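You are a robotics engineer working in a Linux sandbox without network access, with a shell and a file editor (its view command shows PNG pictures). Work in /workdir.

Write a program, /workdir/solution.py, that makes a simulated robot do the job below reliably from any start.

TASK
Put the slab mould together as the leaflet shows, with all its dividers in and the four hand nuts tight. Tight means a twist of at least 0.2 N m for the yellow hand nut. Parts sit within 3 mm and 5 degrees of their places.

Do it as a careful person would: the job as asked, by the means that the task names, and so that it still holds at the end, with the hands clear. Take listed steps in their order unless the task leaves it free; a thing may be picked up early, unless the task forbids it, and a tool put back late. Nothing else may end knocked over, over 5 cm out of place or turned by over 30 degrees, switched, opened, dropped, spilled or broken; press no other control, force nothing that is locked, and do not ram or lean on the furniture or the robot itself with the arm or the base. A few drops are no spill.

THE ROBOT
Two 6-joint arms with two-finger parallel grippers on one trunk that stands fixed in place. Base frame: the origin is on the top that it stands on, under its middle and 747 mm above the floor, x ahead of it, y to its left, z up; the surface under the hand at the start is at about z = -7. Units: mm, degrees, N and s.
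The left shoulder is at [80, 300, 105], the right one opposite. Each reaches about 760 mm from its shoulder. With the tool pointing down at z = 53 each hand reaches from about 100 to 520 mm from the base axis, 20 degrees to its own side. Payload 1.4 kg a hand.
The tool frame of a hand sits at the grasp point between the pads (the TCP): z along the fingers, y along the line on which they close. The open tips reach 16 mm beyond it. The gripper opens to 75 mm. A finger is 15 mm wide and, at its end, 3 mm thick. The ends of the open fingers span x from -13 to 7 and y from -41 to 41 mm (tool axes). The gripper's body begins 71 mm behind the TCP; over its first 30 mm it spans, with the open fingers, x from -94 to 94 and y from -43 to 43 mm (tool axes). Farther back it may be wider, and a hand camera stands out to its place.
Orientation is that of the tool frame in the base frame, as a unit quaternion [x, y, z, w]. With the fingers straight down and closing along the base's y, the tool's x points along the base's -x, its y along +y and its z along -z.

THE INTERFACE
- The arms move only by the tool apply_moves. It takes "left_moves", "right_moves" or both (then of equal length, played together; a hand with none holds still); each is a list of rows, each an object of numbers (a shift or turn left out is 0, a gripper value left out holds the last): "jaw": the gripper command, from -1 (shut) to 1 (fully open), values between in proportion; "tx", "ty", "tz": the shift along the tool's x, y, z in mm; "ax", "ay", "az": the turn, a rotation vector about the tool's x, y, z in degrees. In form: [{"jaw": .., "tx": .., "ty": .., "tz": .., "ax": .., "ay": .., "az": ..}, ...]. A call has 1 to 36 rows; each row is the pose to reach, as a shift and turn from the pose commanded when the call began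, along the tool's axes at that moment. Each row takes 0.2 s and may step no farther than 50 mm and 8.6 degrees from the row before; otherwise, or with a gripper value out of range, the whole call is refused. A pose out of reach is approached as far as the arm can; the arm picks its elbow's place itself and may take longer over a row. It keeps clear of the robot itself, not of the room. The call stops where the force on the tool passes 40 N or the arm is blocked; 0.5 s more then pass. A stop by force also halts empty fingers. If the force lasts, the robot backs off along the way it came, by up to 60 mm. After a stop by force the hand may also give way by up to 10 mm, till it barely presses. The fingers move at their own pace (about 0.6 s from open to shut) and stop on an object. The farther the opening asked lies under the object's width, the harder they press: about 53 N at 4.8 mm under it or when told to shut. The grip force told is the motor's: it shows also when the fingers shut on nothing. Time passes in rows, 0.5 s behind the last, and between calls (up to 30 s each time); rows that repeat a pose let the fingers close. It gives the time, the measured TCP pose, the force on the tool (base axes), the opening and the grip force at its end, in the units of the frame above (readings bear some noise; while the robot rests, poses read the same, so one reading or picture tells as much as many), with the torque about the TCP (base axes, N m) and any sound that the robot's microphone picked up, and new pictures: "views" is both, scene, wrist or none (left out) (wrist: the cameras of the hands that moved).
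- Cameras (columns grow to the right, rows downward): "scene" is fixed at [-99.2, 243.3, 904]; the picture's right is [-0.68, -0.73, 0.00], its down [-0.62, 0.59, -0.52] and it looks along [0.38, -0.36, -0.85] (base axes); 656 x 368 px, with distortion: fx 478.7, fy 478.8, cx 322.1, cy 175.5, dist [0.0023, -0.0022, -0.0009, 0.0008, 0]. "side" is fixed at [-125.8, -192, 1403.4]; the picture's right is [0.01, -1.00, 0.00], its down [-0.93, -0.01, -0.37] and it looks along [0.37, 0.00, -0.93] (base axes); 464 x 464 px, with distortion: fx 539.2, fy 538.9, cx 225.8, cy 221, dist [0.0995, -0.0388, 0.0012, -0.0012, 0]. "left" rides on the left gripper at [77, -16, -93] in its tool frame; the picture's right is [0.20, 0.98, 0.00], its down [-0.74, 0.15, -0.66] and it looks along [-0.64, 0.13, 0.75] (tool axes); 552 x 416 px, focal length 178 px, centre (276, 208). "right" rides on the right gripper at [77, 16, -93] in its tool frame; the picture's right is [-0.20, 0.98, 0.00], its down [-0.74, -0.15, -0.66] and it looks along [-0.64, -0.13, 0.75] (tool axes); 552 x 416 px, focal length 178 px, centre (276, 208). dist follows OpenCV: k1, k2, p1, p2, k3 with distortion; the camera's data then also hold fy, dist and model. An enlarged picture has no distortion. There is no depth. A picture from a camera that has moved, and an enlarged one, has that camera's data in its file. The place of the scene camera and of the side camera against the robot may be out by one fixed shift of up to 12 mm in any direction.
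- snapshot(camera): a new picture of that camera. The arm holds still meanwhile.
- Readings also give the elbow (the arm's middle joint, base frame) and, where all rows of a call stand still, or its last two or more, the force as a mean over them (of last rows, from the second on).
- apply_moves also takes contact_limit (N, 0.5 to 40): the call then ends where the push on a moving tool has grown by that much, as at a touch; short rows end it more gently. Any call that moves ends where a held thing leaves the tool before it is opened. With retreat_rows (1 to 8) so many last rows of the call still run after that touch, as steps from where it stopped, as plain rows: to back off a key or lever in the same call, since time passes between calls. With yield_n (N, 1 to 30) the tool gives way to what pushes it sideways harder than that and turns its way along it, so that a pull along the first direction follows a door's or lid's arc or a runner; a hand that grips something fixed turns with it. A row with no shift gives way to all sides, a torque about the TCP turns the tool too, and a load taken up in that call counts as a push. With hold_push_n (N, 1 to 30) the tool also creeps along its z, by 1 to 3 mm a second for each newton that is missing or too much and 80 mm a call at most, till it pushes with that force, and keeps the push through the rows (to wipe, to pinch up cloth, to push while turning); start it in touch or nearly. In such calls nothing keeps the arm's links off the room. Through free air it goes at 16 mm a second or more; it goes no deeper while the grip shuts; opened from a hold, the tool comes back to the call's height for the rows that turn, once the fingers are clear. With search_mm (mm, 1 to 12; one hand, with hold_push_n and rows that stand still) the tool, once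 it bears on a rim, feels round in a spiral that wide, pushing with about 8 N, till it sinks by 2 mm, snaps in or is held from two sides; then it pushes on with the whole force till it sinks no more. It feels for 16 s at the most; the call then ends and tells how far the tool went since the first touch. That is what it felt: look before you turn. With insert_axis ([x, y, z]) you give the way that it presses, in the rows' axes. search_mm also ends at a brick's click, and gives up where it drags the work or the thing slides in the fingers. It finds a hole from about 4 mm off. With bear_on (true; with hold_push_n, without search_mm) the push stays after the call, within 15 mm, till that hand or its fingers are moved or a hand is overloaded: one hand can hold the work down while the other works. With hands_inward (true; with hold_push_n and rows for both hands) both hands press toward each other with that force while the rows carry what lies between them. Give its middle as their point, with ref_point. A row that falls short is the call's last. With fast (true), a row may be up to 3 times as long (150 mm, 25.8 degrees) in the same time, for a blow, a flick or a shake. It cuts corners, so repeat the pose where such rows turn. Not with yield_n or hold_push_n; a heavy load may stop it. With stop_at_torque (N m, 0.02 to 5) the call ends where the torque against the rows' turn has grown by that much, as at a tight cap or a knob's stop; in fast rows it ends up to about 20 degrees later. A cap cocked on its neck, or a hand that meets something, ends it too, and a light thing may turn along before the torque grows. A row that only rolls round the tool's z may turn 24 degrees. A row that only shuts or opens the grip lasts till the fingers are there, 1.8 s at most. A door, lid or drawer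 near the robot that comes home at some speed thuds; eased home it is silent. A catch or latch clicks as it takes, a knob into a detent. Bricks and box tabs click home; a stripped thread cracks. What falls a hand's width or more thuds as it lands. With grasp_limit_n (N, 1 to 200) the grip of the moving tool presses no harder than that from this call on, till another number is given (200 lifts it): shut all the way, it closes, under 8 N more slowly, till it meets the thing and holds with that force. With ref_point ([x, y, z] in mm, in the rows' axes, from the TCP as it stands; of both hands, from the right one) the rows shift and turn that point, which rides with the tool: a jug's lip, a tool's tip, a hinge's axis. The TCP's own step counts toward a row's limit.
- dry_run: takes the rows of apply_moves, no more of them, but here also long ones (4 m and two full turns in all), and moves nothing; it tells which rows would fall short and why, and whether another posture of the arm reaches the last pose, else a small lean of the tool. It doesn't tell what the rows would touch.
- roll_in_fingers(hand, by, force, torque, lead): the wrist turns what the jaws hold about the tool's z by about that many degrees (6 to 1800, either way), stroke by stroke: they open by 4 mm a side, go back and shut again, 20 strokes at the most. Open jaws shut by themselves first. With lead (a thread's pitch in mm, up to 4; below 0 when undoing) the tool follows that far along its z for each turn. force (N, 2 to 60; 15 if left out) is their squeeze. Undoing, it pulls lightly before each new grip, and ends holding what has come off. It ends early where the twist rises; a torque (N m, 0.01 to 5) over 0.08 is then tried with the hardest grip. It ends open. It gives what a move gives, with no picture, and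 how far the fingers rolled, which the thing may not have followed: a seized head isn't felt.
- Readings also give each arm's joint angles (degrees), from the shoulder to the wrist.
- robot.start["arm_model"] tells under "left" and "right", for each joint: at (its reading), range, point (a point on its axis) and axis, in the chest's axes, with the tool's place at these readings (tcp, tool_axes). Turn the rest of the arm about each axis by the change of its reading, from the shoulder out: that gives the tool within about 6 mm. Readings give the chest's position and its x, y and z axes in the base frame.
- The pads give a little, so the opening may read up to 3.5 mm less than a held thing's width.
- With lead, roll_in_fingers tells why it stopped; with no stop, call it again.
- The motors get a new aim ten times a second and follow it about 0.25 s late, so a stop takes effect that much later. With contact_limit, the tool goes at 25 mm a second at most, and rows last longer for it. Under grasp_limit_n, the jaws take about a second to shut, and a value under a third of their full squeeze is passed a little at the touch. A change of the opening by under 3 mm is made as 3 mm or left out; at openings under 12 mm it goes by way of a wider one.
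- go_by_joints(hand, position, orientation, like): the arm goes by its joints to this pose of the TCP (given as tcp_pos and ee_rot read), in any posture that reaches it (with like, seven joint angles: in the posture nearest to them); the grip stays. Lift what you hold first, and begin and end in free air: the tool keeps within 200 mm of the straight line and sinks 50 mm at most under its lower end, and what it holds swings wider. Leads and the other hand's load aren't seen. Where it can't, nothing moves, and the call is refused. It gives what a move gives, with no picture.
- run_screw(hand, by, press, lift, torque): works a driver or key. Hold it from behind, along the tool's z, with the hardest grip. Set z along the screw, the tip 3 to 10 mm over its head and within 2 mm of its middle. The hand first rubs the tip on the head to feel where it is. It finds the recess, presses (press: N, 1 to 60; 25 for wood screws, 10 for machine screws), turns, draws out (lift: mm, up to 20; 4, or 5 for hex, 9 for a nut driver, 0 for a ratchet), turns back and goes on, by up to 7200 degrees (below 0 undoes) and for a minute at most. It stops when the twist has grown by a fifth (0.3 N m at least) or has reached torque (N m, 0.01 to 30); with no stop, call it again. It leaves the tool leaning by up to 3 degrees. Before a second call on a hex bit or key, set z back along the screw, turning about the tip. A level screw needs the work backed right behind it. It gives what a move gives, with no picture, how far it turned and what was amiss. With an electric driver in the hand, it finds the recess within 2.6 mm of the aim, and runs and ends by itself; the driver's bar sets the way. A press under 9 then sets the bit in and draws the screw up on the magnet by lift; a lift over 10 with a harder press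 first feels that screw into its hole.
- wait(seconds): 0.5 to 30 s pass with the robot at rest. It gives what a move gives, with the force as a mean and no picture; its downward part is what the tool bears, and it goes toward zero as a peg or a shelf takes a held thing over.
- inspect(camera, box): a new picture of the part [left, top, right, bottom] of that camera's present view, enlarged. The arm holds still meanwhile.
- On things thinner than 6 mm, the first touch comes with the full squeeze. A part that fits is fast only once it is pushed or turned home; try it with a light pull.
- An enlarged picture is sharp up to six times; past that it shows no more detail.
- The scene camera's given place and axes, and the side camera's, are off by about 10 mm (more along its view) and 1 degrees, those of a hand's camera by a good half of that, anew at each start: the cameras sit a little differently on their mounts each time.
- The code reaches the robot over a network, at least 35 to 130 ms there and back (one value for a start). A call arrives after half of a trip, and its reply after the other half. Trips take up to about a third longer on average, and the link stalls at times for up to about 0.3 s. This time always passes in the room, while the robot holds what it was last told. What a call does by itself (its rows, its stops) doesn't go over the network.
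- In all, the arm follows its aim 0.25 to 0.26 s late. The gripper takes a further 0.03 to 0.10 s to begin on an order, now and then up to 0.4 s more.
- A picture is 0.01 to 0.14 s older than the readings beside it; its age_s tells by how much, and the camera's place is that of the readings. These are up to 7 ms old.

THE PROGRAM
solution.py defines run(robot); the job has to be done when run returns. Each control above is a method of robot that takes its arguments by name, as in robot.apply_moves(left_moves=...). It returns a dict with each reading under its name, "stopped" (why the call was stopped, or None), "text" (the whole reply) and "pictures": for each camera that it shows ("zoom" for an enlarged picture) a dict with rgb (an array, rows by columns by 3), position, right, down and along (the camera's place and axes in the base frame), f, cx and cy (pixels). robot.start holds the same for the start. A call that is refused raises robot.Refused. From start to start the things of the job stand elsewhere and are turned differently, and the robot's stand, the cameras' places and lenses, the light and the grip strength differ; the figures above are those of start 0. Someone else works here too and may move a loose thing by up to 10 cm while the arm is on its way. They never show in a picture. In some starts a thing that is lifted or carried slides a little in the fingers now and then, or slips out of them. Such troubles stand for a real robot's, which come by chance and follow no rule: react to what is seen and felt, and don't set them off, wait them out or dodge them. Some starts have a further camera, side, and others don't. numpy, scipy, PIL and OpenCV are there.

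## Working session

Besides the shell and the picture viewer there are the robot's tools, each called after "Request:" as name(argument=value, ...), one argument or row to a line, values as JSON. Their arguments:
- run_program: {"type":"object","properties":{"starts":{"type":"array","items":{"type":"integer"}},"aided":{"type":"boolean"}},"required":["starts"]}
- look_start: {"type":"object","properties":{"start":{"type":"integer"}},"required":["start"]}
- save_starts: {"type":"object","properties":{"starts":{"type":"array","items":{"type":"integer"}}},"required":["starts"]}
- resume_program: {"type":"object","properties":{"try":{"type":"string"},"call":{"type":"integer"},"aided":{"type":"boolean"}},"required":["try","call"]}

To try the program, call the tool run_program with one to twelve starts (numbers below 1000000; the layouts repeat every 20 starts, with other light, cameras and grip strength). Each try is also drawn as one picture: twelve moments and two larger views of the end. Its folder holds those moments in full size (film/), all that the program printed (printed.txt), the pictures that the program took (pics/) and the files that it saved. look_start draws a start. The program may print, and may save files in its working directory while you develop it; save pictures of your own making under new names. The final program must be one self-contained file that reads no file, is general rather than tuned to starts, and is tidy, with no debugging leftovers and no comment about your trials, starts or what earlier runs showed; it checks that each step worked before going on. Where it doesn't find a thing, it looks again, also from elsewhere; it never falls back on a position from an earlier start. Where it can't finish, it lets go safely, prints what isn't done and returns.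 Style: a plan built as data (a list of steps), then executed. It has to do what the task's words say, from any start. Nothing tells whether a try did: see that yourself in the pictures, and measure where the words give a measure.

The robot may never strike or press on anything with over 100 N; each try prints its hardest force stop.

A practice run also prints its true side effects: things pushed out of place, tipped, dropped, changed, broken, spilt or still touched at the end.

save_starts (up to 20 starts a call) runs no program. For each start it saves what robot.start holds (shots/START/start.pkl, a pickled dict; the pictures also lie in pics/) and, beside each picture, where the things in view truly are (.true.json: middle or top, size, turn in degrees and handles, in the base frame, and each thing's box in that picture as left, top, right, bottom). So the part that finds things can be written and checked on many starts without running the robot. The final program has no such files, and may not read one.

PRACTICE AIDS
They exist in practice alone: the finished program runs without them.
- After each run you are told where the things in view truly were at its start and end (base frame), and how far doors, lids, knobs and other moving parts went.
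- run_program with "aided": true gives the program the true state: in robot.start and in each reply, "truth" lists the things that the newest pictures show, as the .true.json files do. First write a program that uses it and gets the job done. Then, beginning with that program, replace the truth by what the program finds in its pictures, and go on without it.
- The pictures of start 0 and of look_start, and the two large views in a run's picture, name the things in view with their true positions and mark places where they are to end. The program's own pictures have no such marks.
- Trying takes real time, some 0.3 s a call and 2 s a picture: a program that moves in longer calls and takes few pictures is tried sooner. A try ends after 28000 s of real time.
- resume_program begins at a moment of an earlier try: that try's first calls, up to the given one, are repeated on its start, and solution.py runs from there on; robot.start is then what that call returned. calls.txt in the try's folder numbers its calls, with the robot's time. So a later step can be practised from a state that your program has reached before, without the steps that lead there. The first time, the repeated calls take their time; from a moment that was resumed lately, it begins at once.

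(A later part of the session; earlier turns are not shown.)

```bash
cd /workdir && cat src/e_survey.py src/f_detect.py
```

```text
# ---------------------------------------------------------------- finding the plate and learning the arms

TABLE_TINT = np.array([0.97, 1.0, 1.03])


class Grid:
    """Square cells over the table; the first index runs along x."""

    def __init__(self, cell, low=(-40, -920), high=(780, 920)):
        self.cell, self.low = cell, np.array(low, float)
        self.xy = np.stack(np.meshgrid(*[np.arange(a, b, cell) for a, b in zip(low, high)], indexing="ij"), -1)
        self.shape = self.xy.shape[:2]

    def points(self, z):
        return np.dstack([self.xy, np.full(self.shape, z)])

    def place(self, index):
        return self.low + self.cell * np.asarray(index, float)

    def window(self, xy, radius):
        return tuple(slice(*np.maximum((c + np.array([-radius, radius])) / self.cell, 0).astype(int))
                     for c in xy[:2] - self.low)

    def paint(self, image, points, value):
        """Fills the outline of the points."""
        outline = np.round((points[:, 1::-1] - self.low[::-1]) / self.cell * 16).astype(np.int32)
        return cv2.fillConvexPoly(image, cv2.convexHull(outline), float(value), shift=4)

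    def at(self, values, xy):
        index = np.clip(np.round((xy[..., :2] - self.low) / self.cell).astype(int), 0, np.subtract(self.shape, 1))
        return values[index[..., 0], index[..., 1]]


def hue_sat_value(rgb):
    return np.moveaxis(cv2.cvtColor(np.asarray(rgb, np.float32), cv2.COLOR_RGB2HSV), -1, 0)


def plate_in(view):
    """The plate's rough pose in a fixed camera's picture: the largest patch of bright wood of its size."""
    grid = Grid(4.0, (0, -650), (700, 650))
    pixels = view.project(grid.points(PLATE_TOP))
    hue, sat, value = hue_sat_value(view.colours(pixels))
    wood = (np.abs(hue - 38) < 11) & (sat > 0.28) & view.shows(pixels)
    if wood.sum() < 500:
        return []
    wood = (wood * np.minimum(value / np.percentile(value[wood], 70), 1) ** 2).astype(np.float32)
    span = np.arange(-55, 56) * grid.cell
    patch = np.stack(np.meshgrid(span, span, [0], indexing="ij"), -1)[:, :, 0]
    found = []
    for yaw in range(0, 180, 2):
        x, y, _ = np.abs(np.moveaxis(apply(turn(z=-yaw), patch), -1, 0))
        groove = ((np.abs(y - 86.5) < 8) & (x < 151)) | ((np.abs(x - 115.5) < 8) & (y < 80))
        pattern = np.where((x < 162) & (y < 106), 1.0 - 2.5 * groove, -1.0 * ((x < 178) & (y < 122)))
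        match = cv2.filter2D(wood, -1, pattern.astype(np.float32), borderType=cv2.BORDER_CONSTANT)
        found.append((match.max(), yaw, np.unravel_index(match.argmax(), grid.shape)))
    return [shift(*grid.place(index)) @ turn(z=yaw) for _, yaw, index in sorted(found, reverse=True)[:3]]


def box_round(view, points, margin):
    pixels = view.project(points)
    return np.r_[np.maximum(pixels.min(0) - margin, 0), np.minimum(pixels.max(0) + margin, view.size)]


def corners(shape, margin=0.0):
    return np.array(list(itertools.product(*zip(shape.low - margin, shape.high + margin))))


def find_plate(link):
    fits = []
    for camera in link.fixed_cameras:
        view = link.view(camera)
        guesses = plate_in(view)
        if guesses:
            close = link.view(camera, box_round(view, apply(guesses[0], corners(PLATE)), 12))
            fits += [fit_pose([close], [Body(PLATE, np.eye(4))], guess, spread(8, 8, 0.1, 0.6, 0.6, 2))
                     for guess in guesses]
    fits = [fit for fit in fits if fit.support > 0.4]
    if not fits:
        return None
    best = max(fits, key=lambda fit: fit.support).pose
    return shift(*best[:2, 3]) @ turn(z=yaw_of(best))


def locate_camera(arm, views, bodies, frame, doubt=2.0):
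    """Fits bodies of known pose to the hand's views. Gives the fit, and the camera's pose that follows from it."""
    to_frame = inv(frame) @ views[0].pose
    fit = fit_pose(views, bodies, frame, carried(to_frame, doubt * arm.camera_cov(views[0].state)))
    return fit, frame @ inv(fit.pose) @ views[0].pose


def learn_from_plate(arm, views, plate):
    bodies = [Body(PLATE, np.eye(4))]
    for view in views:
        arm.place_view(view)
    fit, camera = locate_camera(arm, views, bodies, plate, 1.0 if len(arm.sightings) < 1 else 3.0)
    for view in views:
        arm.place_view(view, camera)
        view.screens.append(Body(STUD_SET, plate))
    fit = fit_pose(views, bodies, plate, spread(20, 20, 20, 8, 8, 8), search=0)
    if fit.support < 0.72 or fit.count < (350 if len(arm.sightings) < 2 else 200):
        return False
    to_camera = inv(camera) @ fit.pose
    arm.add_sighting(views[0].state, plate @ inv(to_camera), carried(to_camera, fit.cov))
    return True


def colour_cast(views, plate):
    """A camera's tint, taking the table round the plate for grey."""
    ring = np.array([(x, y, 0) for x in range(-300, 301, 10) for y in range(-250, 251, 10)])
    ring = apply(plate, ring[(np.abs(ring[:, :2]) > PLATE.high[:2] + 15).any(1)])
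    tints = [np.zeros((1, 3))]
    for view in views:
        pixels = view.project(ring)
        seen = view.shows(pixels) & unhidden(view.pose[:3, 3], ring, view.screens + [Body(PLATE, plate)])
        colours = view.colours(pixels)[seen]
        tints.append(np.log((colours[colours.max(1) < 150] + 1) / TABLE_TINT))
    tints = np.concatenate(tints)
    tints -= tints.mean(1, keepdims=True)
    usual = np.zeros(3)
    for width in (0.3, 0.15, 0.08, 0.05, 0.05):
        usual = np.average(tints, 0, np.exp(-np.square((tints - usual) / width).sum(1)) + 1e-12)
    return np.exp(usual)


def high_postures(arm, plate):
    """Many postures with the hand well above everything on the table, on the plate's side of the arm."""
    rng = np.random.default_rng(0)
    count = 6000
    places = rng.uniform((170, -220, 135), (390, 220, 200), (count, 3))
    places[:, 1] += np.clip(plate[1, 3] + 60 * arm.side, 300 * arm.side - 300, 300 * arm.side + 300)
    T = tool_pose(places, rng.uniform(-150, 150, count), rng.uniform(-8, 28, count), rng.uniform(-15, 15, count))
    q = arm.joints_for(T)
    return q[(leeway(q) > 3) & (q[:, 1] > -25)]


def plate_viewpoints(arm, plate):
    """The high postures from which the hand's camera sees most of the plate."""
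    q = high_postures(arm, plate)
    marks = np.c_[apply(plate, PLATE.samples[::12, 0]), np.ones(len(PLATE.samples[::12]))]
    x, y, z, _ = np.moveaxis(inv(arm.tool(q) @ arm.mount()) @ marks.T, 1, 0)
    seen = ((np.abs(x) < 1.2 * z) & (y > -1.1 * z) & (y < -0.2 * z)).mean(1)
    best = np.argsort(-seen)[:150]
    return list(q[best[seen[best] > 0.6 * seen.max()]])


def fingertip_viewpoints(arm, plate):
    """The high postures in which the hand's camera sees the fingertips against the plate."""
    q = high_postures(arm, plate)
    T = inv(plate) @ arm.tool(q)
    eye = (T @ arm.mount())[:, :3, 3:]
    rays = (T @ np.array([(5, s * 30, z, 1) for s in (1, -1) for z in (22, -5)]).T)[:, :3] - eye
    spots = eye + rays * (PLATE_TOP - eye[:, 2:]) / np.minimum(rays[:, 2:], -1e-3)
    return q[np.argsort((np.abs(spots[:, :2]) - [[107], [78]]).max((1, 2)))[:6]]


def learn_arm(arm, plate):
    """Looks at the plate from the postures that tell most, till the arm's errors are known."""
    def sight_from(posture):
        arm.swing((arm.aimed_joints() + posture) / 2 - (0, 8, 0, 0, 0, 0), posture)
        views = arm.look(AHEAD)
        if learn_from_plate(arm, views, plate):
            taken.append(views[0])

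    taken = []
    postures = plate_viewpoints(arm, plate)
    slopes = [arm.camera_slopes(q) for q in postures]
    arm.jaw = 50.0
    for _ in range(min(24, len(postures))):
        gain = [np.linalg.slogdet(J @ arm.errors_cov @ J.T + arm.play())[1] for J in slopes]
        choice = int(np.argmax(gain)) if arm.sightings else 0
        slopes.pop(choice)
        sight_from(postures.pop(choice))
        if len(arm.sightings) >= 10:
            break
    if len(arm.sightings) < 6:
        raise Trouble(f"the {arm.name} hand's camera did not make out the plate")
    arm.cast = colour_cast(taken, plate)
    for posture in fingertip_viewpoints(arm, plate):
        sight_from(posture)
        if arm.sight_fingertips():
            break


# ---------------------------------------------------------------- finding the loose parts

TABLE = Grid(2.0)
# For each material: its hue, how far the hue may stray, and its least and greatest saturation.
COLOURS = {"wood": (36, 14, 0.25, 0.75), "white": (0, 181, 0.0, 0.2), "teal": (186, 25, 0.22, 1.0),
           "pink": (338, 24, 0.17, 1.0), "rust": (18, 10, 0.35, 1.0), "yellow": (45, 10, 0.58, 1.0)}


class Part:
    def __init__(self, kind, where):
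        self.kind, self.shape, self.pose = kind, kind.shape, where


def coloured(rgb, material):
    hue, sat, _ = hue_sat_value(rgb)
    middle, stray, least, most = COLOURS[material]
    return (np.abs(wrap(hue - middle)) < stray) & (sat >= least) & (sat <= most)


def disc(diameter):
    cells = int(diameter / TABLE.cell) // 2 * 2 + 1
    return cv2.getStructuringElement(cv2.MORPH_ELLIPSE, (cells, cells))


def standing(T, level):
    return shift(*T[:2, 3], level) @ turn(z=yaw_of(T))


def clear_of_hand(view):
    """For each pixel a weight that fades out toward the fingers and the picture's rim."""
    mask = np.pad(np.ones(view.size[::-1] - 2, np.uint8), 1)
    hand = view.screens[0]
    for box in hand.shape.boxes:
        pixels = view.project(apply(hand.pose, list(itertools.product(*box))))
        cv2.fillConvexPoly(mask, cv2.convexHull(np.clip(pixels, -3000, 3000).astype(np.int32)), 0)
    return np.minimum(cv2.distanceTransform(mask, cv2.DIST_L2, 3) / 12, 1)


def top_view(views, z):
    """The table as seen from above, blended from many views so that what lies at height z is sharp.

    The table itself comes out with a brightness of about 1.
    """
    total = np.zeros(TABLE.shape + (4,), np.float32)
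    points = TABLE.points(z)
    for view in views:
        eye = view.pose[:3, 3]
        window = TABLE.window(eye, 2.2 * (eye[2] - z))
        pixels = view.project(points[window]).astype(np.float32)
        steepness = (eye[2] - z) / norm(points[window] - eye, axis=2)
        weight = cv2.remap(clear_of_hand(view), pixels, None, cv2.INTER_LINEAR)
        weight *= view.f * np.maximum(steepness - 0.41, 0) ** 2
        colours = view.colours(pixels)
        greys = colours[(weight > 0) & coloured(colours, "white"), 1]
        level = np.clip(np.percentile(greys, 20), 35, 130) if len(greys) > 500 else 75
        total[window] += np.dstack([colours * (weight / level)[..., None], weight])
    return total[..., :3] / (total[..., 3:] + 1e-6)


def strip_guesses(top, shape, count):
    """Places and turns at which a bright line in the top view has the length of this shape."""
    length, width, _ = shape.high - shape.low
    light = top.max(2) * coloured(top, shape.material)
    ridge = cv2.morphologyEx(light, cv2.MORPH_TOPHAT, disc(width + (40 if width > 20 else 10)))
    crest = (light > 0.85 * cv2.dilate(light, disc(12))) & (light > 0.7 * cv2.dilate(light, np.ones((61, 61))))
    votes = np.clip((ridge / (light + 0.01) - 0.04) / 0.12, 0, 1) * crest
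    xy, votes = TABLE.xy[votes > 0], votes[votes > 0]
    guesses = []
    while len(guesses) < count and len(xy) > 20:
        best = (0, None)
        for yaw in np.arange(0, 180, 1.5):
            turned = xy @ rot((0, 0, yaw))[:2, :2]
            corner = turned.min(0) - (length, 2 * width)
            index = np.round((turned - corner) / (4, 2)).astype(int)
            size = index.max(0) + (int(length / 4), int(width))
            cells = np.bincount(index @ (size[1], 1), votes, size.prod()).reshape(size).astype(np.float32)
            across, along = int(width / 2) // 2 * 2 + 1, int(length / 4) // 2 * 2 + 1
            inside, longer = [cv2.boxFilter(cells, -1, (across, n), normalize=False) for n in (along, along + 12)]
            score = (2 * inside - longer) / (2 * across * along)
            if score.max() > best[0]:
                middle = corner + np.multiply(np.unravel_index(score.argmax(), size), (4, 2))
                best = (score.max(), turn(z=yaw) @ shift(*middle))
        if best[0] < 0.2:
            break
        guesses.append(best[1])
        rest = (np.abs(apply(inv(best[1]), np.c_[xy, 0 * votes])[:, :2]) > (length / 2, width / 2 + 5)).any(1)
        xy, votes = xy[rest], votes[rest]
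    return guesses


def nut_guesses(top, count):
    share = cv2.filter2D(coloured(top, "yellow").astype(np.float32), -1, disc(22) / disc(22).sum())
    guesses = []
    while len(guesses) < count and share.max() > 0.4:
        xy = TABLE.place(np.unravel_index(share.argmax(), TABLE.shape))
        guesses.append(shift(*xy))
        share[TABLE.window(xy, 20)] = 0
    return guesses


def resting_cov(view, T, mm, degrees):
    """Doubt about how a thing that stands level at about T appears in a view."""
    return spread(mm, mm, 0.8, 0.3, 0.3, degrees) + carried(inv(T) @ view.pose, 3 * view.cov)


def screened(views, bodies):
    """Copies of the views in which these bodies hide what lies behind them."""
    views = [copy.copy(view) for view in views]
    for view in views:
        view.screens = view.screens + list(bodies)
    return views


def best_views(views, part, count):
    def worth(view):
        points = apply(part.pose, Edges(view, [Body(part.shape, np.eye(4))], part.pose, stride=3).points)
        depth = apply(inv(view.pose), points)[:, 2]
        return np.sum(np.sqrt(view.f / depth) * (view.pose[2, 3] / norm(points - view.pose[:3, 3], axis=1)))

    return sorted(views, key=worth, reverse=True)[:count]


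def confirm(views, kind, guess):
    """Tries a guess, each way round, against the edges in the best views. Gives its support and the part."""
    guess = standing(guess, np.mean(kind.levels))
    views = best_views(views, Part(kind, guess), 4)
    bodies = [Body(kind.shape, np.eye(4))]
    turns, doubt = {360: ((0, 180), 1.0), 180: ((0,), 1.0), 60: ((0, 20, 40), 8.0)}[kind.period]
    rise = np.std(kind.levels)
    found = []
    for yaw in turns:
        T = guess @ turn(z=yaw)
        fits = [fit_pose([view], bodies, T, resting_cov(view, T, 3, doubt) + spread(4, 0, rise, 0, 0, 0))
                for view in views]
        T = max(fits, key=lambda fit: fit.count).pose
        fit = fit_pose(views, bodies, standing(T, T[2, 3]), spread(2, 2, 1 + rise, 0.3, 0.3, doubt), search=0)
        alone = np.average([f.support for f in fits], weights=[f.count + 1e-3 for f in fits])
        level = min(kind.levels, key=lambda z: abs(z - fit.pose[2, 3]))
        found.append((0.7 * alone + 0.3 * fit.support, Part(kind, standing(fit.pose, level))))
    return max(found, key=lambda pair: pair[0])


def overlap(a, b):
    spine = apply(inv(b.pose) @ a.pose, np.linspace(a.shape.low * (1, 0, 0), a.shape.high * (1, 0, 0), 30))
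    return (np.abs(spine[:, :2]) < b.shape.high[:2] + 1).all(1).any()


def find_parts(views, kind, allowed, others):
    """The parts of this kind that show in the views within the allowed cells, the surest first."""
    allowed = allowed.astype(np.uint8)
    for other in others:
        TABLE.paint(allowed, apply(other.pose, corners(other.shape, 4)), 0)
    top = top_view(views, np.mean(kind.levels) + kind.shape.high[2]) * allowed[..., None]
    count = len(kind.seats) + 2
    guesses = nut_guesses(top, count) if kind.shape is NUT else strip_guesses(top, kind.shape, count)
    tried = sorted([confirm(screened(views, others), kind, guess) for guess in guesses], key=lambda pair: -pair[0])
    parts = []
    for support, part in tried:
        if 0.35 < support < 0.75:
            neighbours = [p for s, p in tried if s > 0.5 and not overlap(part, p)]
            support, part = confirm(screened(views, [*others, *neighbours]), kind, part.pose)
        if support > (0.58 if kind.shape.high[1] < 3 else 0.66) and not any(overlap(part, p) for p in parts):
            parts.append(part)
    return parts


def find_leaflet(top, plate):
    """The middle of the line on which the leaflet's stand meets the table behind the plate; x points into it."""
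    light = top.max(2)[::2, ::2]
    pale = np.where(light > 1.5, 1, -1.0 * (light > 0.1)).astype(np.float32)
    away = TABLE.xy[::2, ::2] - plate[:2, 3]
    behind = (away[..., 0] > 100) & (away[..., 0] < 300) & (np.abs(away[..., 1]) < 300)
    span = np.arange(-70, 71) * 2 * TABLE.cell
    patch = np.stack(np.meshgrid(span, span, [0], indexing="ij"), -1)[:, :, 0]
    found = []
    for askew in np.arange(-15, 16, 1.5):
        yaw = wrap(yaw_of(plate) - 90, 180) + askew
        x, y, _ = np.moveaxis(apply(turn(z=-yaw), patch), -1, 0)
        board = (x >= 0) & (x < 70) & (np.abs(y) < LEAFLET_HALF)
        rim = (x > -16) & (x < 30) & (np.abs(y) < LEAFLET_HALF + 30)
        pattern = np.where(board, 1.0, -1.0 * rim).astype(np.float32)
        match = cv2.filter2D(pale, -1, pattern, borderType=cv2.BORDER_CONSTANT) * behind
        found.append((match.max() * (1 - 0.02 * abs(askew)), yaw, np.unravel_index(match.argmax(), match.shape)))
    _, yaw, index = max(found)
    return shift(*TABLE.place(2 * np.array(index))) @ turn(z=yaw)


def beyond_far_edge(bare):
    """The cells behind the table, where the room's wall stands."""
    table = cv2.morphologyEx(bare, cv2.MORPH_OPEN, disc(14))
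    ends = np.c_[(table * TABLE.xy[..., 0]).max(0), TABLE.xy[0, :, 1]]
    found = []
    for slope in np.arange(-0.2, 0.2, 0.004):
        reach = ends[ends[:, 0] > 500] @ (1, slope)
        found += [((np.abs(reach - x) < 5).sum(), x, slope) for x in reach[::8]]
    votes, x, slope = max(found, default=(0, 0, 0))
    return (TABLE.xy @ (1, slope) > x + 6) & (votes > 100)


def find_racks(top, plate, parts):
    """The cells taken up by the wooden racks."""
    wood = (coloured(top, "wood") & (top.max(2) > 0.9)).astype(np.uint8)
    TABLE.paint(wood, apply(plate, corners(PLATE, 8)), 0)
    for part in parts:
        if part.pose[2, 3] == 0:
            TABLE.paint(wood, apply(part.pose, corners(part.shape, 8)), 0)
    wood = cv2.morphologyEx(wood, cv2.MORPH_OPEN, disc(6))
    for part in parts:
        if part.pose[2, 3] == RACK_FLOOR and part.shape is not LONG_WALL:
            TABLE.paint(wood, apply(part.pose, list(itertools.product((-70, 70), (-20, 20), [0]))), 1)
    labels, count = ndimage.label(cv2.morphologyEx(wood, cv2.MORPH_CLOSE, disc(60)))
    racks = np.zeros(TABLE.shape, np.uint8)
    for label in range(1, count + 1):
        if (labels == label).sum() > 1000:
            TABLE.paint(racks, cv2.boxPoints(cv2.minAreaRect(TABLE.xy[labels == label].astype(np.float32))), 1)
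    for part in parts:
        if part.pose[2, 3] == RACK_FLOOR:
            TABLE.paint(racks, apply(part.pose, list(itertools.product((-70, 70), (-22, 22), [0]))), 1)
    return racks
```

```bash
cd /workdir && cat src/g_plan.py src/h_bench.py
```

```text
# ---------------------------------------------------------------- choosing grasps and ways

CRUISE = STUD_TOP + 16
PAD_END = np.array([-1.2, 0.0, 7.0])
Hop = namedtuple("Hop", "arm grasp start goal seat")


def box_points(boxes, spacing):
    """Points all over the faces of boxes."""
    points = []
    for box in boxes:
        lines = [np.linspace(a, b, int((b - a) / spacing) + 2) for a, b in box]
        grid = np.stack(np.meshgrid(*lines, indexing="ij"), -1).reshape(-1, 3)
        points.append(grid[((grid == box[:, 0]) | (grid == box[:, 1])).any(1)])
    return np.concatenate(points)


def hull_points(shape, spacing=7.0):
    return box_points([np.c_[shape.low, shape.high]], spacing)


@functools.lru_cache(maxsize=None)
def hand_points(opening, side):
    return box_points(hand_boxes(opening, side), 9.0)


def open_for(kind):
    return 2 * kind.shape.high[1] + 16


def hover_rise(kind):
    """From a grasp up to where the fingertips are well above the part."""
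    return shift(z=kind.shape.high[2] - kind.tips + 14)


class Relief:
    """How high things stand on the table, widened by a small, a middling and a large margin."""

    def __init__(self, ground, bodies):
        tops = np.zeros_like(ground)
        blocks = [apply(b.pose, list(itertools.product(*box))) for b in bodies for box in b.shape.boxes]
        for block in sorted(blocks, key=lambda points: points[:, 2].max()):
            TABLE.paint(tops, block, block[:, 2].max())
        self.close, self.near, self.wide = [cv2.dilate(np.maximum(ground, tops), disc(d)) for d in (4, 12, 20)]

    def admits(self, arm, tool, opening):
        """Whether the hand fits in at this pose."""
        local = hand_points(round(opening), arm.side)
        points = apply(tool, local)
        fingers = local[:, 2] > -48
        floor = np.where(fingers, TABLE.at(self.close, points) + 0.8, TABLE.at(self.near, points) + 5)
        return (points[:, 2] > floor).all()

    def clearing(self, shape, T):
        """The height at which a part lifted straight up from T is clear of what stands round it."""
        return max(TABLE.at(self.wide, apply(T, hull_points(shape))).max(), T[2, 3]) + 12


def keeps_clear(gaps, allowance):
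    """Whether the gaps along a way stay above zero, or else hardly smaller than at its ends."""
    return gaps.min() >= min(0, gaps[0] - allowance, gaps[-1] - allowance)


def route(arm, start, goal, relief, opening, load=None):
    """Postures that lead over everything from one posture to another, or None. The load is in the tool's frame."""
    points = hand_points(round(opening), arm.side)
    points = points if load is None else np.r_[points, load]
    axis = apply(arm.root(arm.errors), arm_root(arm.side))
    ends = []
    for T in arm.tool(np.array([start, goal])):
        x, y, z = apply(T, -HAND) - axis
        heading = np.degrees(np.arctan2(y, x))
        yaw, lean, pitch = Rotation.from_matrix(T[:3, :3]).as_euler("ZXY", degrees=True)
        ends.append([heading, np.hypot(x, y), z, wrap(yaw - heading), wrap(180 - pitch), lean])
    out, up = np.array(list(itertools.product(range(-250, 130, 10), range(-90, 1, 6)))).T
    for height, bulge in ((CRUISE, 0), (CRUISE + 20, -50), (CRUISE + 10, 60), (CRUISE + 30, -120), (CRUISE, 120)):
        vias = []
        for share in np.linspace(0, 1, 7):
            heading, radius, z, yaw, tilt, lean = np.array(ends).T @ (1 - share, share)
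            outward = rot((0, 0, heading))[:, 0]
            T = tool_pose(axis + radius * outward + (0, 0, z), heading + yaw, tilt, lean) @ shift(*HAND)
            rise = max(height - apply(T, points)[:, 2].min(), 0)
            near = np.repeat(T[None], len(out), 0)
            near[:, :3, 3] += (out + bulge * np.sin(np.pi * share))[:, None] * outward
            near[:, 2, 3] += rise + up
            q = arm.joints_for(near)
            vias.append(q[np.argmin(np.abs(out) + 3 * np.abs(up) + 1e4 * (leeway(q) < 0.5) + 30 * (leeway(q) < 3))])
        if (leeway(np.array(vias)) < 0.5).any():
            continue
        way = np.array([start, *arm.steps([start, *vias, goal], 12, 4)])
        moved = np.array([apply(T, points) for T in arm.tool(way)])
        room = (moved[..., 2] - TABLE.at(relief.wide, moved)).min(1)
        gaps = [room_to_robot(way) - 8]
        if load is not None:
            gaps.append(room_to_robot(way, np.c_[load * (1, arm.side, 1), np.zeros(len(load))]))
        if keeps_clear(room - 8, 1) and all(keeps_clear(gap, 4) for gap in gaps):
            return [*vias, goal]
    return None


def grasps_of(kind):
    """The tool's poses in the part's frame, each with a cost that prefers upright grasps near the middle."""
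    tip = np.array(list(itertools.product((-8, 8), [0], [16])))
    round_part = kind.shape is NUT
    for along, yaw, tilt in itertools.product(kind.holds, range(0, 360, min(kind.period, 180)),
                                              (0, 7, -10, 15, 22, 30, -20, 37) + (43,) * round_part):
        T = tool_pose((-along, 0, 0), 0, tilt) @ shift(*-PAD_END * round_part)
        lowest = min(apply(T, tip)[:, 2].min(), apply(T, hand_points(0, 1))[:, 2].min())
        cost = (abs(tilt - 4) / 14) ** 2 + abs(along - kind.holds[0]) / 40
        yield turn(z=yaw) @ shift(z=kind.tips - lowest) @ T, cost


def skews_of(kind):
    """Leans and turns, in the part's frame, with which a part that is hard to get at may be taken all the same."""
    for lean in (0, 6, 12):
        rise = (open_for(kind) / 2 + 3) * np.sin(np.radians(lean))
        for toward in range(0, 360, min(kind.period, 180) if lean else 360):
            for yaw in (0, 20, -20) if kind.shape is NUT else (0, 8, -8):
                yield (shift(z=kind.tips + rise) @ turn(z=yaw + toward) @ turn(x=lean) @ turn(z=-toward)
                       @ shift(z=-kind.tips))


def dislike_of(tools, tried):
    """A cost for tool poses that are like those that have been tried in vain."""
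    return sum(5 * np.exp(-np.square((tools - tool) * (2.5, 2.5, 2.5, 0.008)).sum((-2, -1))) for tool in tried)


class Mover:
    """Plans how parts of one kind get into their seats: by which arm and grasp, and where they are regrasped."""

    REGRASP = 8.0

    def __init__(self, arms, kind, relief, tried):
        self.kind, self.relief, self.tried = kind, relief, tried
        grasps, costs = map(np.array, zip(*grasps_of(kind)))
        self.arms, self.grasps, self.grasp_costs = arms, grasps, costs

    def lifted(self, T):
        return shift(z=self.relief.clearing(self.kind.shape, T) - T[2, 3]) @ T

    def choice(self, index):
        return self.arms[index // len(self.grasps)], self.grasps[index % len(self.grasps)]

    def postures(self, places):
        """The joint angles for each row of places, each place in it, and each arm and grasp."""
        tools = np.array(places)[:, :, None] @ self.grasps
        return np.concatenate([arm.joints_for(tools) for arm in self.arms], 2)

    def costs(self, places):
        """For each place and each arm and grasp, the cost of handling the part there; infinite if out of reach."""
        q = self.postures([[shift(z=-4) @ T, hover_rise(self.kind) @ T, self.lifted(T)] for T in places])
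        free = leeway(q).min(1)
        costs = np.tile(self.grasp_costs + dislike_of(np.array(places)[:, None] @ self.grasps, self.tried), 2)
        return np.where(free > 0.5, costs + 6 / np.maximum(free, 0.5) + 25 / reach_left(q).min(1), np.inf)

    def first_turn_costs(self, places):
        """A nut has to be given its first turn with the grasp that brings it."""
        q = self.postures([T @ hinge(2, np.arange(0, -201, -20), (0, 0, z)) for T in places for z in (3, 26)])
        free = (leeway(q) > 1.5).reshape(len(places), 2, *q.shape[1:3]).all(1)
        return np.where(free.all(1), 0, np.where(free[:, :7].all(1), 3, np.inf))

    def plan(self, starts, goals, stops=()):
        """The cheapest chain of hops to one of the (pose, seat) goals, with its cost.

        It begins at the first of the starts that allows one. From any but the very first, the part is regrasped.
        """
        places = [starts[0], *(T for T, _ in goals), *stops]
        costs = np.concatenate([self.costs(places[i:i + 100]) for i in range(0, len(places), 100)])
        seats = [None, *(seat for _, seat in goals), *[None] * len(stops)]
        is_goal = np.array([seat is not None for seat in seats])
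        if self.kind.shape is NUT:
            costs[is_goal] += self.first_turn_costs(np.array(places)[is_goal])
        for start in starts:
            places[0], costs[0] = start, self.costs([start])
            for _ in range(400):
                total, chain = self.cheapest(costs, is_goal, start is starts[0])
                if not chain:
                    break
                blocked = self.first_block(places, chain)
                if blocked is None:
                    return total, [Hop(*self.choice(grasp), places[a], places[b], seats[b]) for a, grasp, b in chain]
                costs[blocked] = np.inf
        return np.inf, None

    def cheapest(self, costs, is_goal, may_go_straight):
        """The cheapest chain of (place, grasp, next place) from place 0, with up to three regrasps."""
        # to_go[n][place, grasp]: what is left to pay on putting the part there, with n regrasps allowed.
        to_go = [np.where(is_goal[:, None], costs, np.inf)]
        for _ in range(3):
            onward = (costs + to_go[-1].min(0)).min(1, keepdims=True)
            onward[0] = np.inf
            to_go.append(np.where(is_goal[:, None], costs, costs + self.REGRASP + onward))
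        if not may_go_straight:
            to_go[-1][is_goal] = np.inf
        total, chain, here = (costs[0] + to_go[-1].min(0)).min(), [], 0
        while total < np.inf and not is_goal[here]:
            table = to_go.pop()
            grasp = int((costs[here] + table.min(0)).argmin())
            chain.append((here, grasp, int(table[:, grasp].argmin())))
            here = chain[-1][2]
        return total, chain

    def first_block(self, places, chain):
        opening = open_for(self.kind)
        for begin, index, end in chain:
            arm, grasp = self.choice(index)
            for place in (begin, end):
                if not self.relief.admits(arm, places[place] @ grasp, opening):
                    return place, index
        for begin, index, end in chain:
            arm, grasp = self.choice(index)
            a, b = [arm.joints_for(self.lifted(places[place]) @ grasp) for place in (begin, end)]
            if not route(arm, a, b, self.relief, opening - 16, apply(inv(grasp), hull_points(self.kind.shape))):
                return max(begin, end), index
        return None


# ---------------------------------------------------------------- what is known of the bench

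SURVEY = [*([heading, -22, 112, 85, 90, 0] for heading in (-75, -25, 25, 75)),
          *([heading, 22, 68, 85, 90, 0] for heading in (70, 42, 14, -14, -42, -70))]
LEAFLET_SLOPE, LEAFLET_TOP = 1.7, 260.0
MAST_FOOT = 56.0
HERE = np.eye(4)
SEATED_WITHIN = 2.8


def end_offsets(shape, T):
    """Where a part's two lower ends are, counted from where they belong; T is its pose against its seat."""
    ends = np.outer((1, -1), (0 if shape is NUT else shape.high[0], 0, 0))
    return apply(T, ends) - ends


def is_seated(shape, T):
    return np.abs(end_offsets(shape, T)).max() < SEATED_WITHIN and T[2, 2] > 0.99


class Bench:
    def __init__(self, robot):
        self.link = Link(robot)
        self.arms = [Arm(self.link, name) for name in SIDES]
        self.plate = None
        self.seated = {}
        self.loose = []
        self.rack_slots = []
        self.ground = self.bare = None
        self.camera_shifts = {}
        self.tried = []
        self.hold = None

    def mould(self):
        """The plate and what has been seated on it, in the mould's frame."""
        return [Body(PLATE, HERE), *self.seated.values()]

    def bodies(self, without=None):
        return [*(Body(b.shape, self.plate @ b.pose) for b in self.mould()), Body(STUD_SET, self.plate),
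                *(part for part in self.loose if part is not without)]

    def relief(self, without=None):
        return Relief(self.ground, self.bodies(without))

    def free_seats(self, kind):
        return [i for i in range(len(kind.seats)) if (kind.name, i) not in self.seated]

    def travel(self, arm, goal, load=None, carried_part=None):
        """Takes an arm to a posture, with the other arm out of its way."""
        for other in self.arms:
            if other is not arm and goal is not PARKED:
                self.park(other)
        way = route(arm, arm.aimed_joints(), goal, self.relief(carried_part), max(arm.jaw, arm.opening()), load)
        if not way:
            raise Trouble(f"no clear way for the {arm.name} arm")
        arm.swing(*way)

    def park(self, arm):
        q = arm.aimed_joints()
        if np.abs(q - PARKED).max() < 2:
            return
        if self.ground is None or arm.tool()[2, 3] > CRUISE + 25:
            arm.swing(np.r_[q[0], -10, 100, 85, 90, q[5]], PARKED)
        else:
            self.travel(arm, PARKED)

    def learn(self):
        """Finds the plate and learns from it how each arm's readings err."""
        for arm in self.arms:
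            self.park(arm)
        for heading in (-110, -20, None):
            self.plate = find_plate(self.link)
            if self.plate is not None:
                break
            if heading is None:
                raise Trouble("the base plate is not to be seen")
            for arm in self.arms:
                arm.swing(np.r_[heading, PARKED[1:]])
        for arm in self.arms:
            arm.forget()
            learn_arm(arm, self.plate)
            self.park(arm)

    def survey(self, aside=0.0):
        """Looks the whole table over with both hands' cameras."""
        views = []
        for arm in self.arms:
            self.park(arm)
        for arm in self.arms:
            arm.jaw = 14.0
            for posture in SURVEY:
                arm.swing(np.add(posture, (aside, 0, 0, 0, 0, 0)))
                views += arm.look(AHEAD)
            self.park(arm)
        self.locate_mould(views)
        self.loose = []
        self.look_in_seats(views)
        self.read_survey(views)

    def locate_mould(self, views):
        for look in (lambda: self.plate, lambda: find_plate(self.link)):
            guess = look()
            if guess is None:
                continue
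            guess = guess @ turn(z=180 * (abs(wrap(yaw_of(guess) - yaw_of(self.plate))) > 90))
            near = best_views(views, Body(PLATE, guess), 4)
            fits = [fit_pose([view], self.mould(), guess, resting_cov(view, guess, 4, 1.5)) for view in near]
            best = max(fits, key=lambda fit: fit.count)
            if best.support > 0.6:
                fit = fit_pose(near, self.mould(), standing(best.pose, 0), spread(2, 2, 1, 0.3, 0.3, 1), search=0)
                note("! mould at", best.support, fit.support, untwist(inv(self.plate) @ fit.pose))
                self.plate = standing(fit.pose, 0)
                return
        raise Trouble("the mould is not to be seen")

    def look_in_seats(self, views):
        """Finds parts that were let go in the seats that are to be filled next; one that is not home counts as loose."""
        kind = next((kind for kind in KINDS.values() if self.free_seats(kind)), None)
        if kind is None:
            return
        views = screened(best_views(views, Body(PLATE, self.plate), 8), [])
        for view in views:
            fit = fit_pose([view], self.mould(), self.plate, resting_cov(view, self.plate, 1, 0.3))
            view.pose = self.plate @ inv(fit.pose) @ view.pose
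        views = screened(views, self.bodies())
        doubt = spread(1, 1, 3, 3, 3, 15) if kind.shape is NUT else spread(1, 1, 4, 1, 3, 0.5)
        for index in self.free_seats(kind):
            seat = kind.seats[index] @ shift(z=THREAD_START * (kind.shape is NUT))
            fit = max((fit_pose(views, [Body(kind.shape, HERE)], self.plate @ seat @ shift(z=z), doubt, len(views))
                       for z in np.arange(0, kind.entry - seat[2, 3], 8)), key=lambda fit: fit.support)
            note("! in seat", kind.name, index, fit.support, fit.count, untwist(inv(self.plate @ seat) @ fit.pose))
            if fit.support > 0.6 and fit.count > 60:
                off = inv(self.plate @ seat) @ fit.pose
                if is_seated(kind.shape, off):
                    self.seated[kind.name, index] = Body(kind.shape, seat @ turn(z=yaw_of(off) * (kind.shape is NUT)))
                else:
                    self.loose.append(Part(kind, fit.pose))

    def read_survey(self, views):
        top = top_view(views, 4.0)
        x, y, _ = np.moveaxis(apply(inv(find_leaflet(top, self.plate)), TABLE.points(0)), -1, 0)
        leaflet = (x > -2) & (np.abs(y) < LEAFLET_HALF + 2)
        for kind in KINDS.values():
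            missing = len(self.free_seats(kind)) - sum(part.kind is kind for part in self.loose)
            if missing:
                self.loose += find_parts(views, kind, ~leaflet, self.bodies())[:missing]
        self.rack_slots = self.rack_slots or [part.pose for part in self.loose if part.shape.high[1] < 3]
        racks = find_racks(top * ~leaflet[..., None], self.plate, self.loose)
        self.ground = np.maximum(RACK_TOP * racks, leaflet * np.minimum(LEAFLET_SLOPE * (x + 4), LEAFLET_TOP))
        self.ground = self.ground.astype(np.float32)
        feet = [apply(arm.root(arm.errors), arm_root(arm.side))[:2] for arm in self.arms]
        self.ground[norm(TABLE.xy - np.mean(feet, 0) + (60, 0), axis=2) < MAST_FOOT] = MAST_FOOT
        self.bare = (coloured(top, "white") & (np.abs(top.max(2) - 1) < 0.45)).astype(np.uint8)
        self.ground[beyond_far_edge(self.bare * ~leaflet.any(0))] = LEAFLET_TOP
        for foot in feet:
            self.bare[(np.abs(TABLE.xy - foot) < (55, 125)).all(2)] = 0
        for part in self.loose:
            if part.pose[2, 3] == 0:
                TABLE.paint(self.bare, apply(part.pose, corners(part.shape, 12)), 1)

    def onlookers(self, arm, plate, screens):
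        """Close views from the fixed cameras and the other hand, placed so that the mould shows at this pose."""
        other, = (a for a in self.arms if a is not arm)
        scope = apply(self.plate, np.r_[corners(PLATE), corners(STUD_SET) + (0, 0, 50)])
        views = []
        for camera in (*self.link.fixed_cameras, other.name):
            wide = other.look()[0] if camera == other.name else self.link.view(camera)
            box = box_round(wide, scope, 6)
            if (box[2:] - box[:2]).min() < 20:
                continue
            if camera == other.name:
                view, = screened([other.view(box)], other.bodies()[:2])
                cov = resting_cov(view, self.plate, 2, 0.5)
            else:
                view = self.link.view(camera, box)
                view.screens = other.bodies()
                view.pose = self.camera_shifts.get(camera, HERE) @ view.pose
                doubt = 0.3 if camera in self.camera_shifts else 1.0
                cov = carried(inv(self.plate) @ view.pose, spread(12, 12, 18, 1, 1, 1) * doubt ** 2)
            hidden, = screened([view], [*arm.bodies(), *screens, Body(STUD_SET, self.plate)])
            fit = fit_pose([hidden], self.mould(), self.plate, cov)
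            note("mould:" + camera, [hidden], self.mould(), fit, untwist(inv(self.plate) @ fit.pose))
            if fit.support > 0.5 and fit.count > 200:
                self.camera_shifts[camera] = self.plate @ inv(fit.pose) @ self.camera_shifts.get(camera, HERE)
                view.pose = plate @ inv(fit.pose) @ view.pose
                views += screened([view], arm.bodies())
        return views

    def stops(self, part, relief):
        """Places where a part may be put down to be grasped anew."""
        shape = part.shape
        if shape.high[1] < 3:
            return [T @ turn(z=yaw) for T in self.rack_slots for yaw in (0, 180)
                    if not any(norm(p.pose[:2, 3] - T[:2, 3]) < 20 for p in self.loose if p is not part)]
        turns = range(0, 360, 60 if shape is NUT else 15)
        rim = box_points([[*np.c_[shape.low - 12, shape.high + 12][:2], (0, 0)]] * np.ones(1), 9)
        free = (relief.wide == 0) & (cv2.morphologyEx(self.bare, cv2.MORPH_CLOSE, disc(16)) > 0)
        cells = TABLE.xy[::15, ::15][free[::15, ::15] & (np.abs(TABLE.xy[::15, ::15, 0] - 330) < 220)]
        places = [shift(*xy) @ turn(z=yaw_of(self.plate) + yaw) for xy in cells for yaw in turns]
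        places = [T for T in places if TABLE.at(free, apply(T, rim)).all()]
        for x, y, yaw in itertools.product((-40, 0, 40), (-30, 0, 30), turns):
            T = self.plate @ shift(x, y, PLATE_TOP) @ turn(z=yaw)
            if TABLE.at(relief.wide, apply(T, rim)).max() < PLATE_TOP + 1:
                places.append(T)
        return places

    def choose(self, kind):
        """The part to fetch next and its first hop, chosen so that the parts left over still reach their seats."""
        parts, seats = [p for p in self.loose if p.kind is kind], self.free_seats(kind)
        if not parts:
            raise Trouble(f"no loose {kind.name} is to be seen")
        yaws = range(0, 360, 15 if kind.shape is NUT else kind.period)
        goals = {seat: [(self.plate @ kind.seats[seat] @ turn(z=yaw), seat) for yaw in yaws] for seat in seats}
        movers = {part: Mover(self.arms, kind, self.relief(part), self.tried) for part in parts}
        direct = {(part, seat): movers[part].plan([part.pose], goals[seat]) for part in parts for seat in seats}
        pairs = min((list(zip(parts, order)) for order in itertools.permutations(seats, len(parts))),
                    key=lambda pairs: sum(min(direct[pair][0], 3 * Mover.REGRASP) for pair in pairs))
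        plans = [(*direct[pair], pair[0]) for pair in pairs]
        if min(cost for cost, *_ in plans) > 2 * Mover.REGRASP:
            for part, mover in movers.items():
                starts = [part.pose @ skew for skew in skews_of(kind)] if part.pose[2, 3] == 0 else [part.pose]
                plans.append((*mover.plan(starts, sum(goals.values(), []), self.stops(part, mover.relief)), part))
        _, hops, part = min(plans, key=lambda plan: plan[0])
        if not hops:
            raise Trouble(f"no way was found to bring a {kind.name} to its seat")
        return part, hops
```

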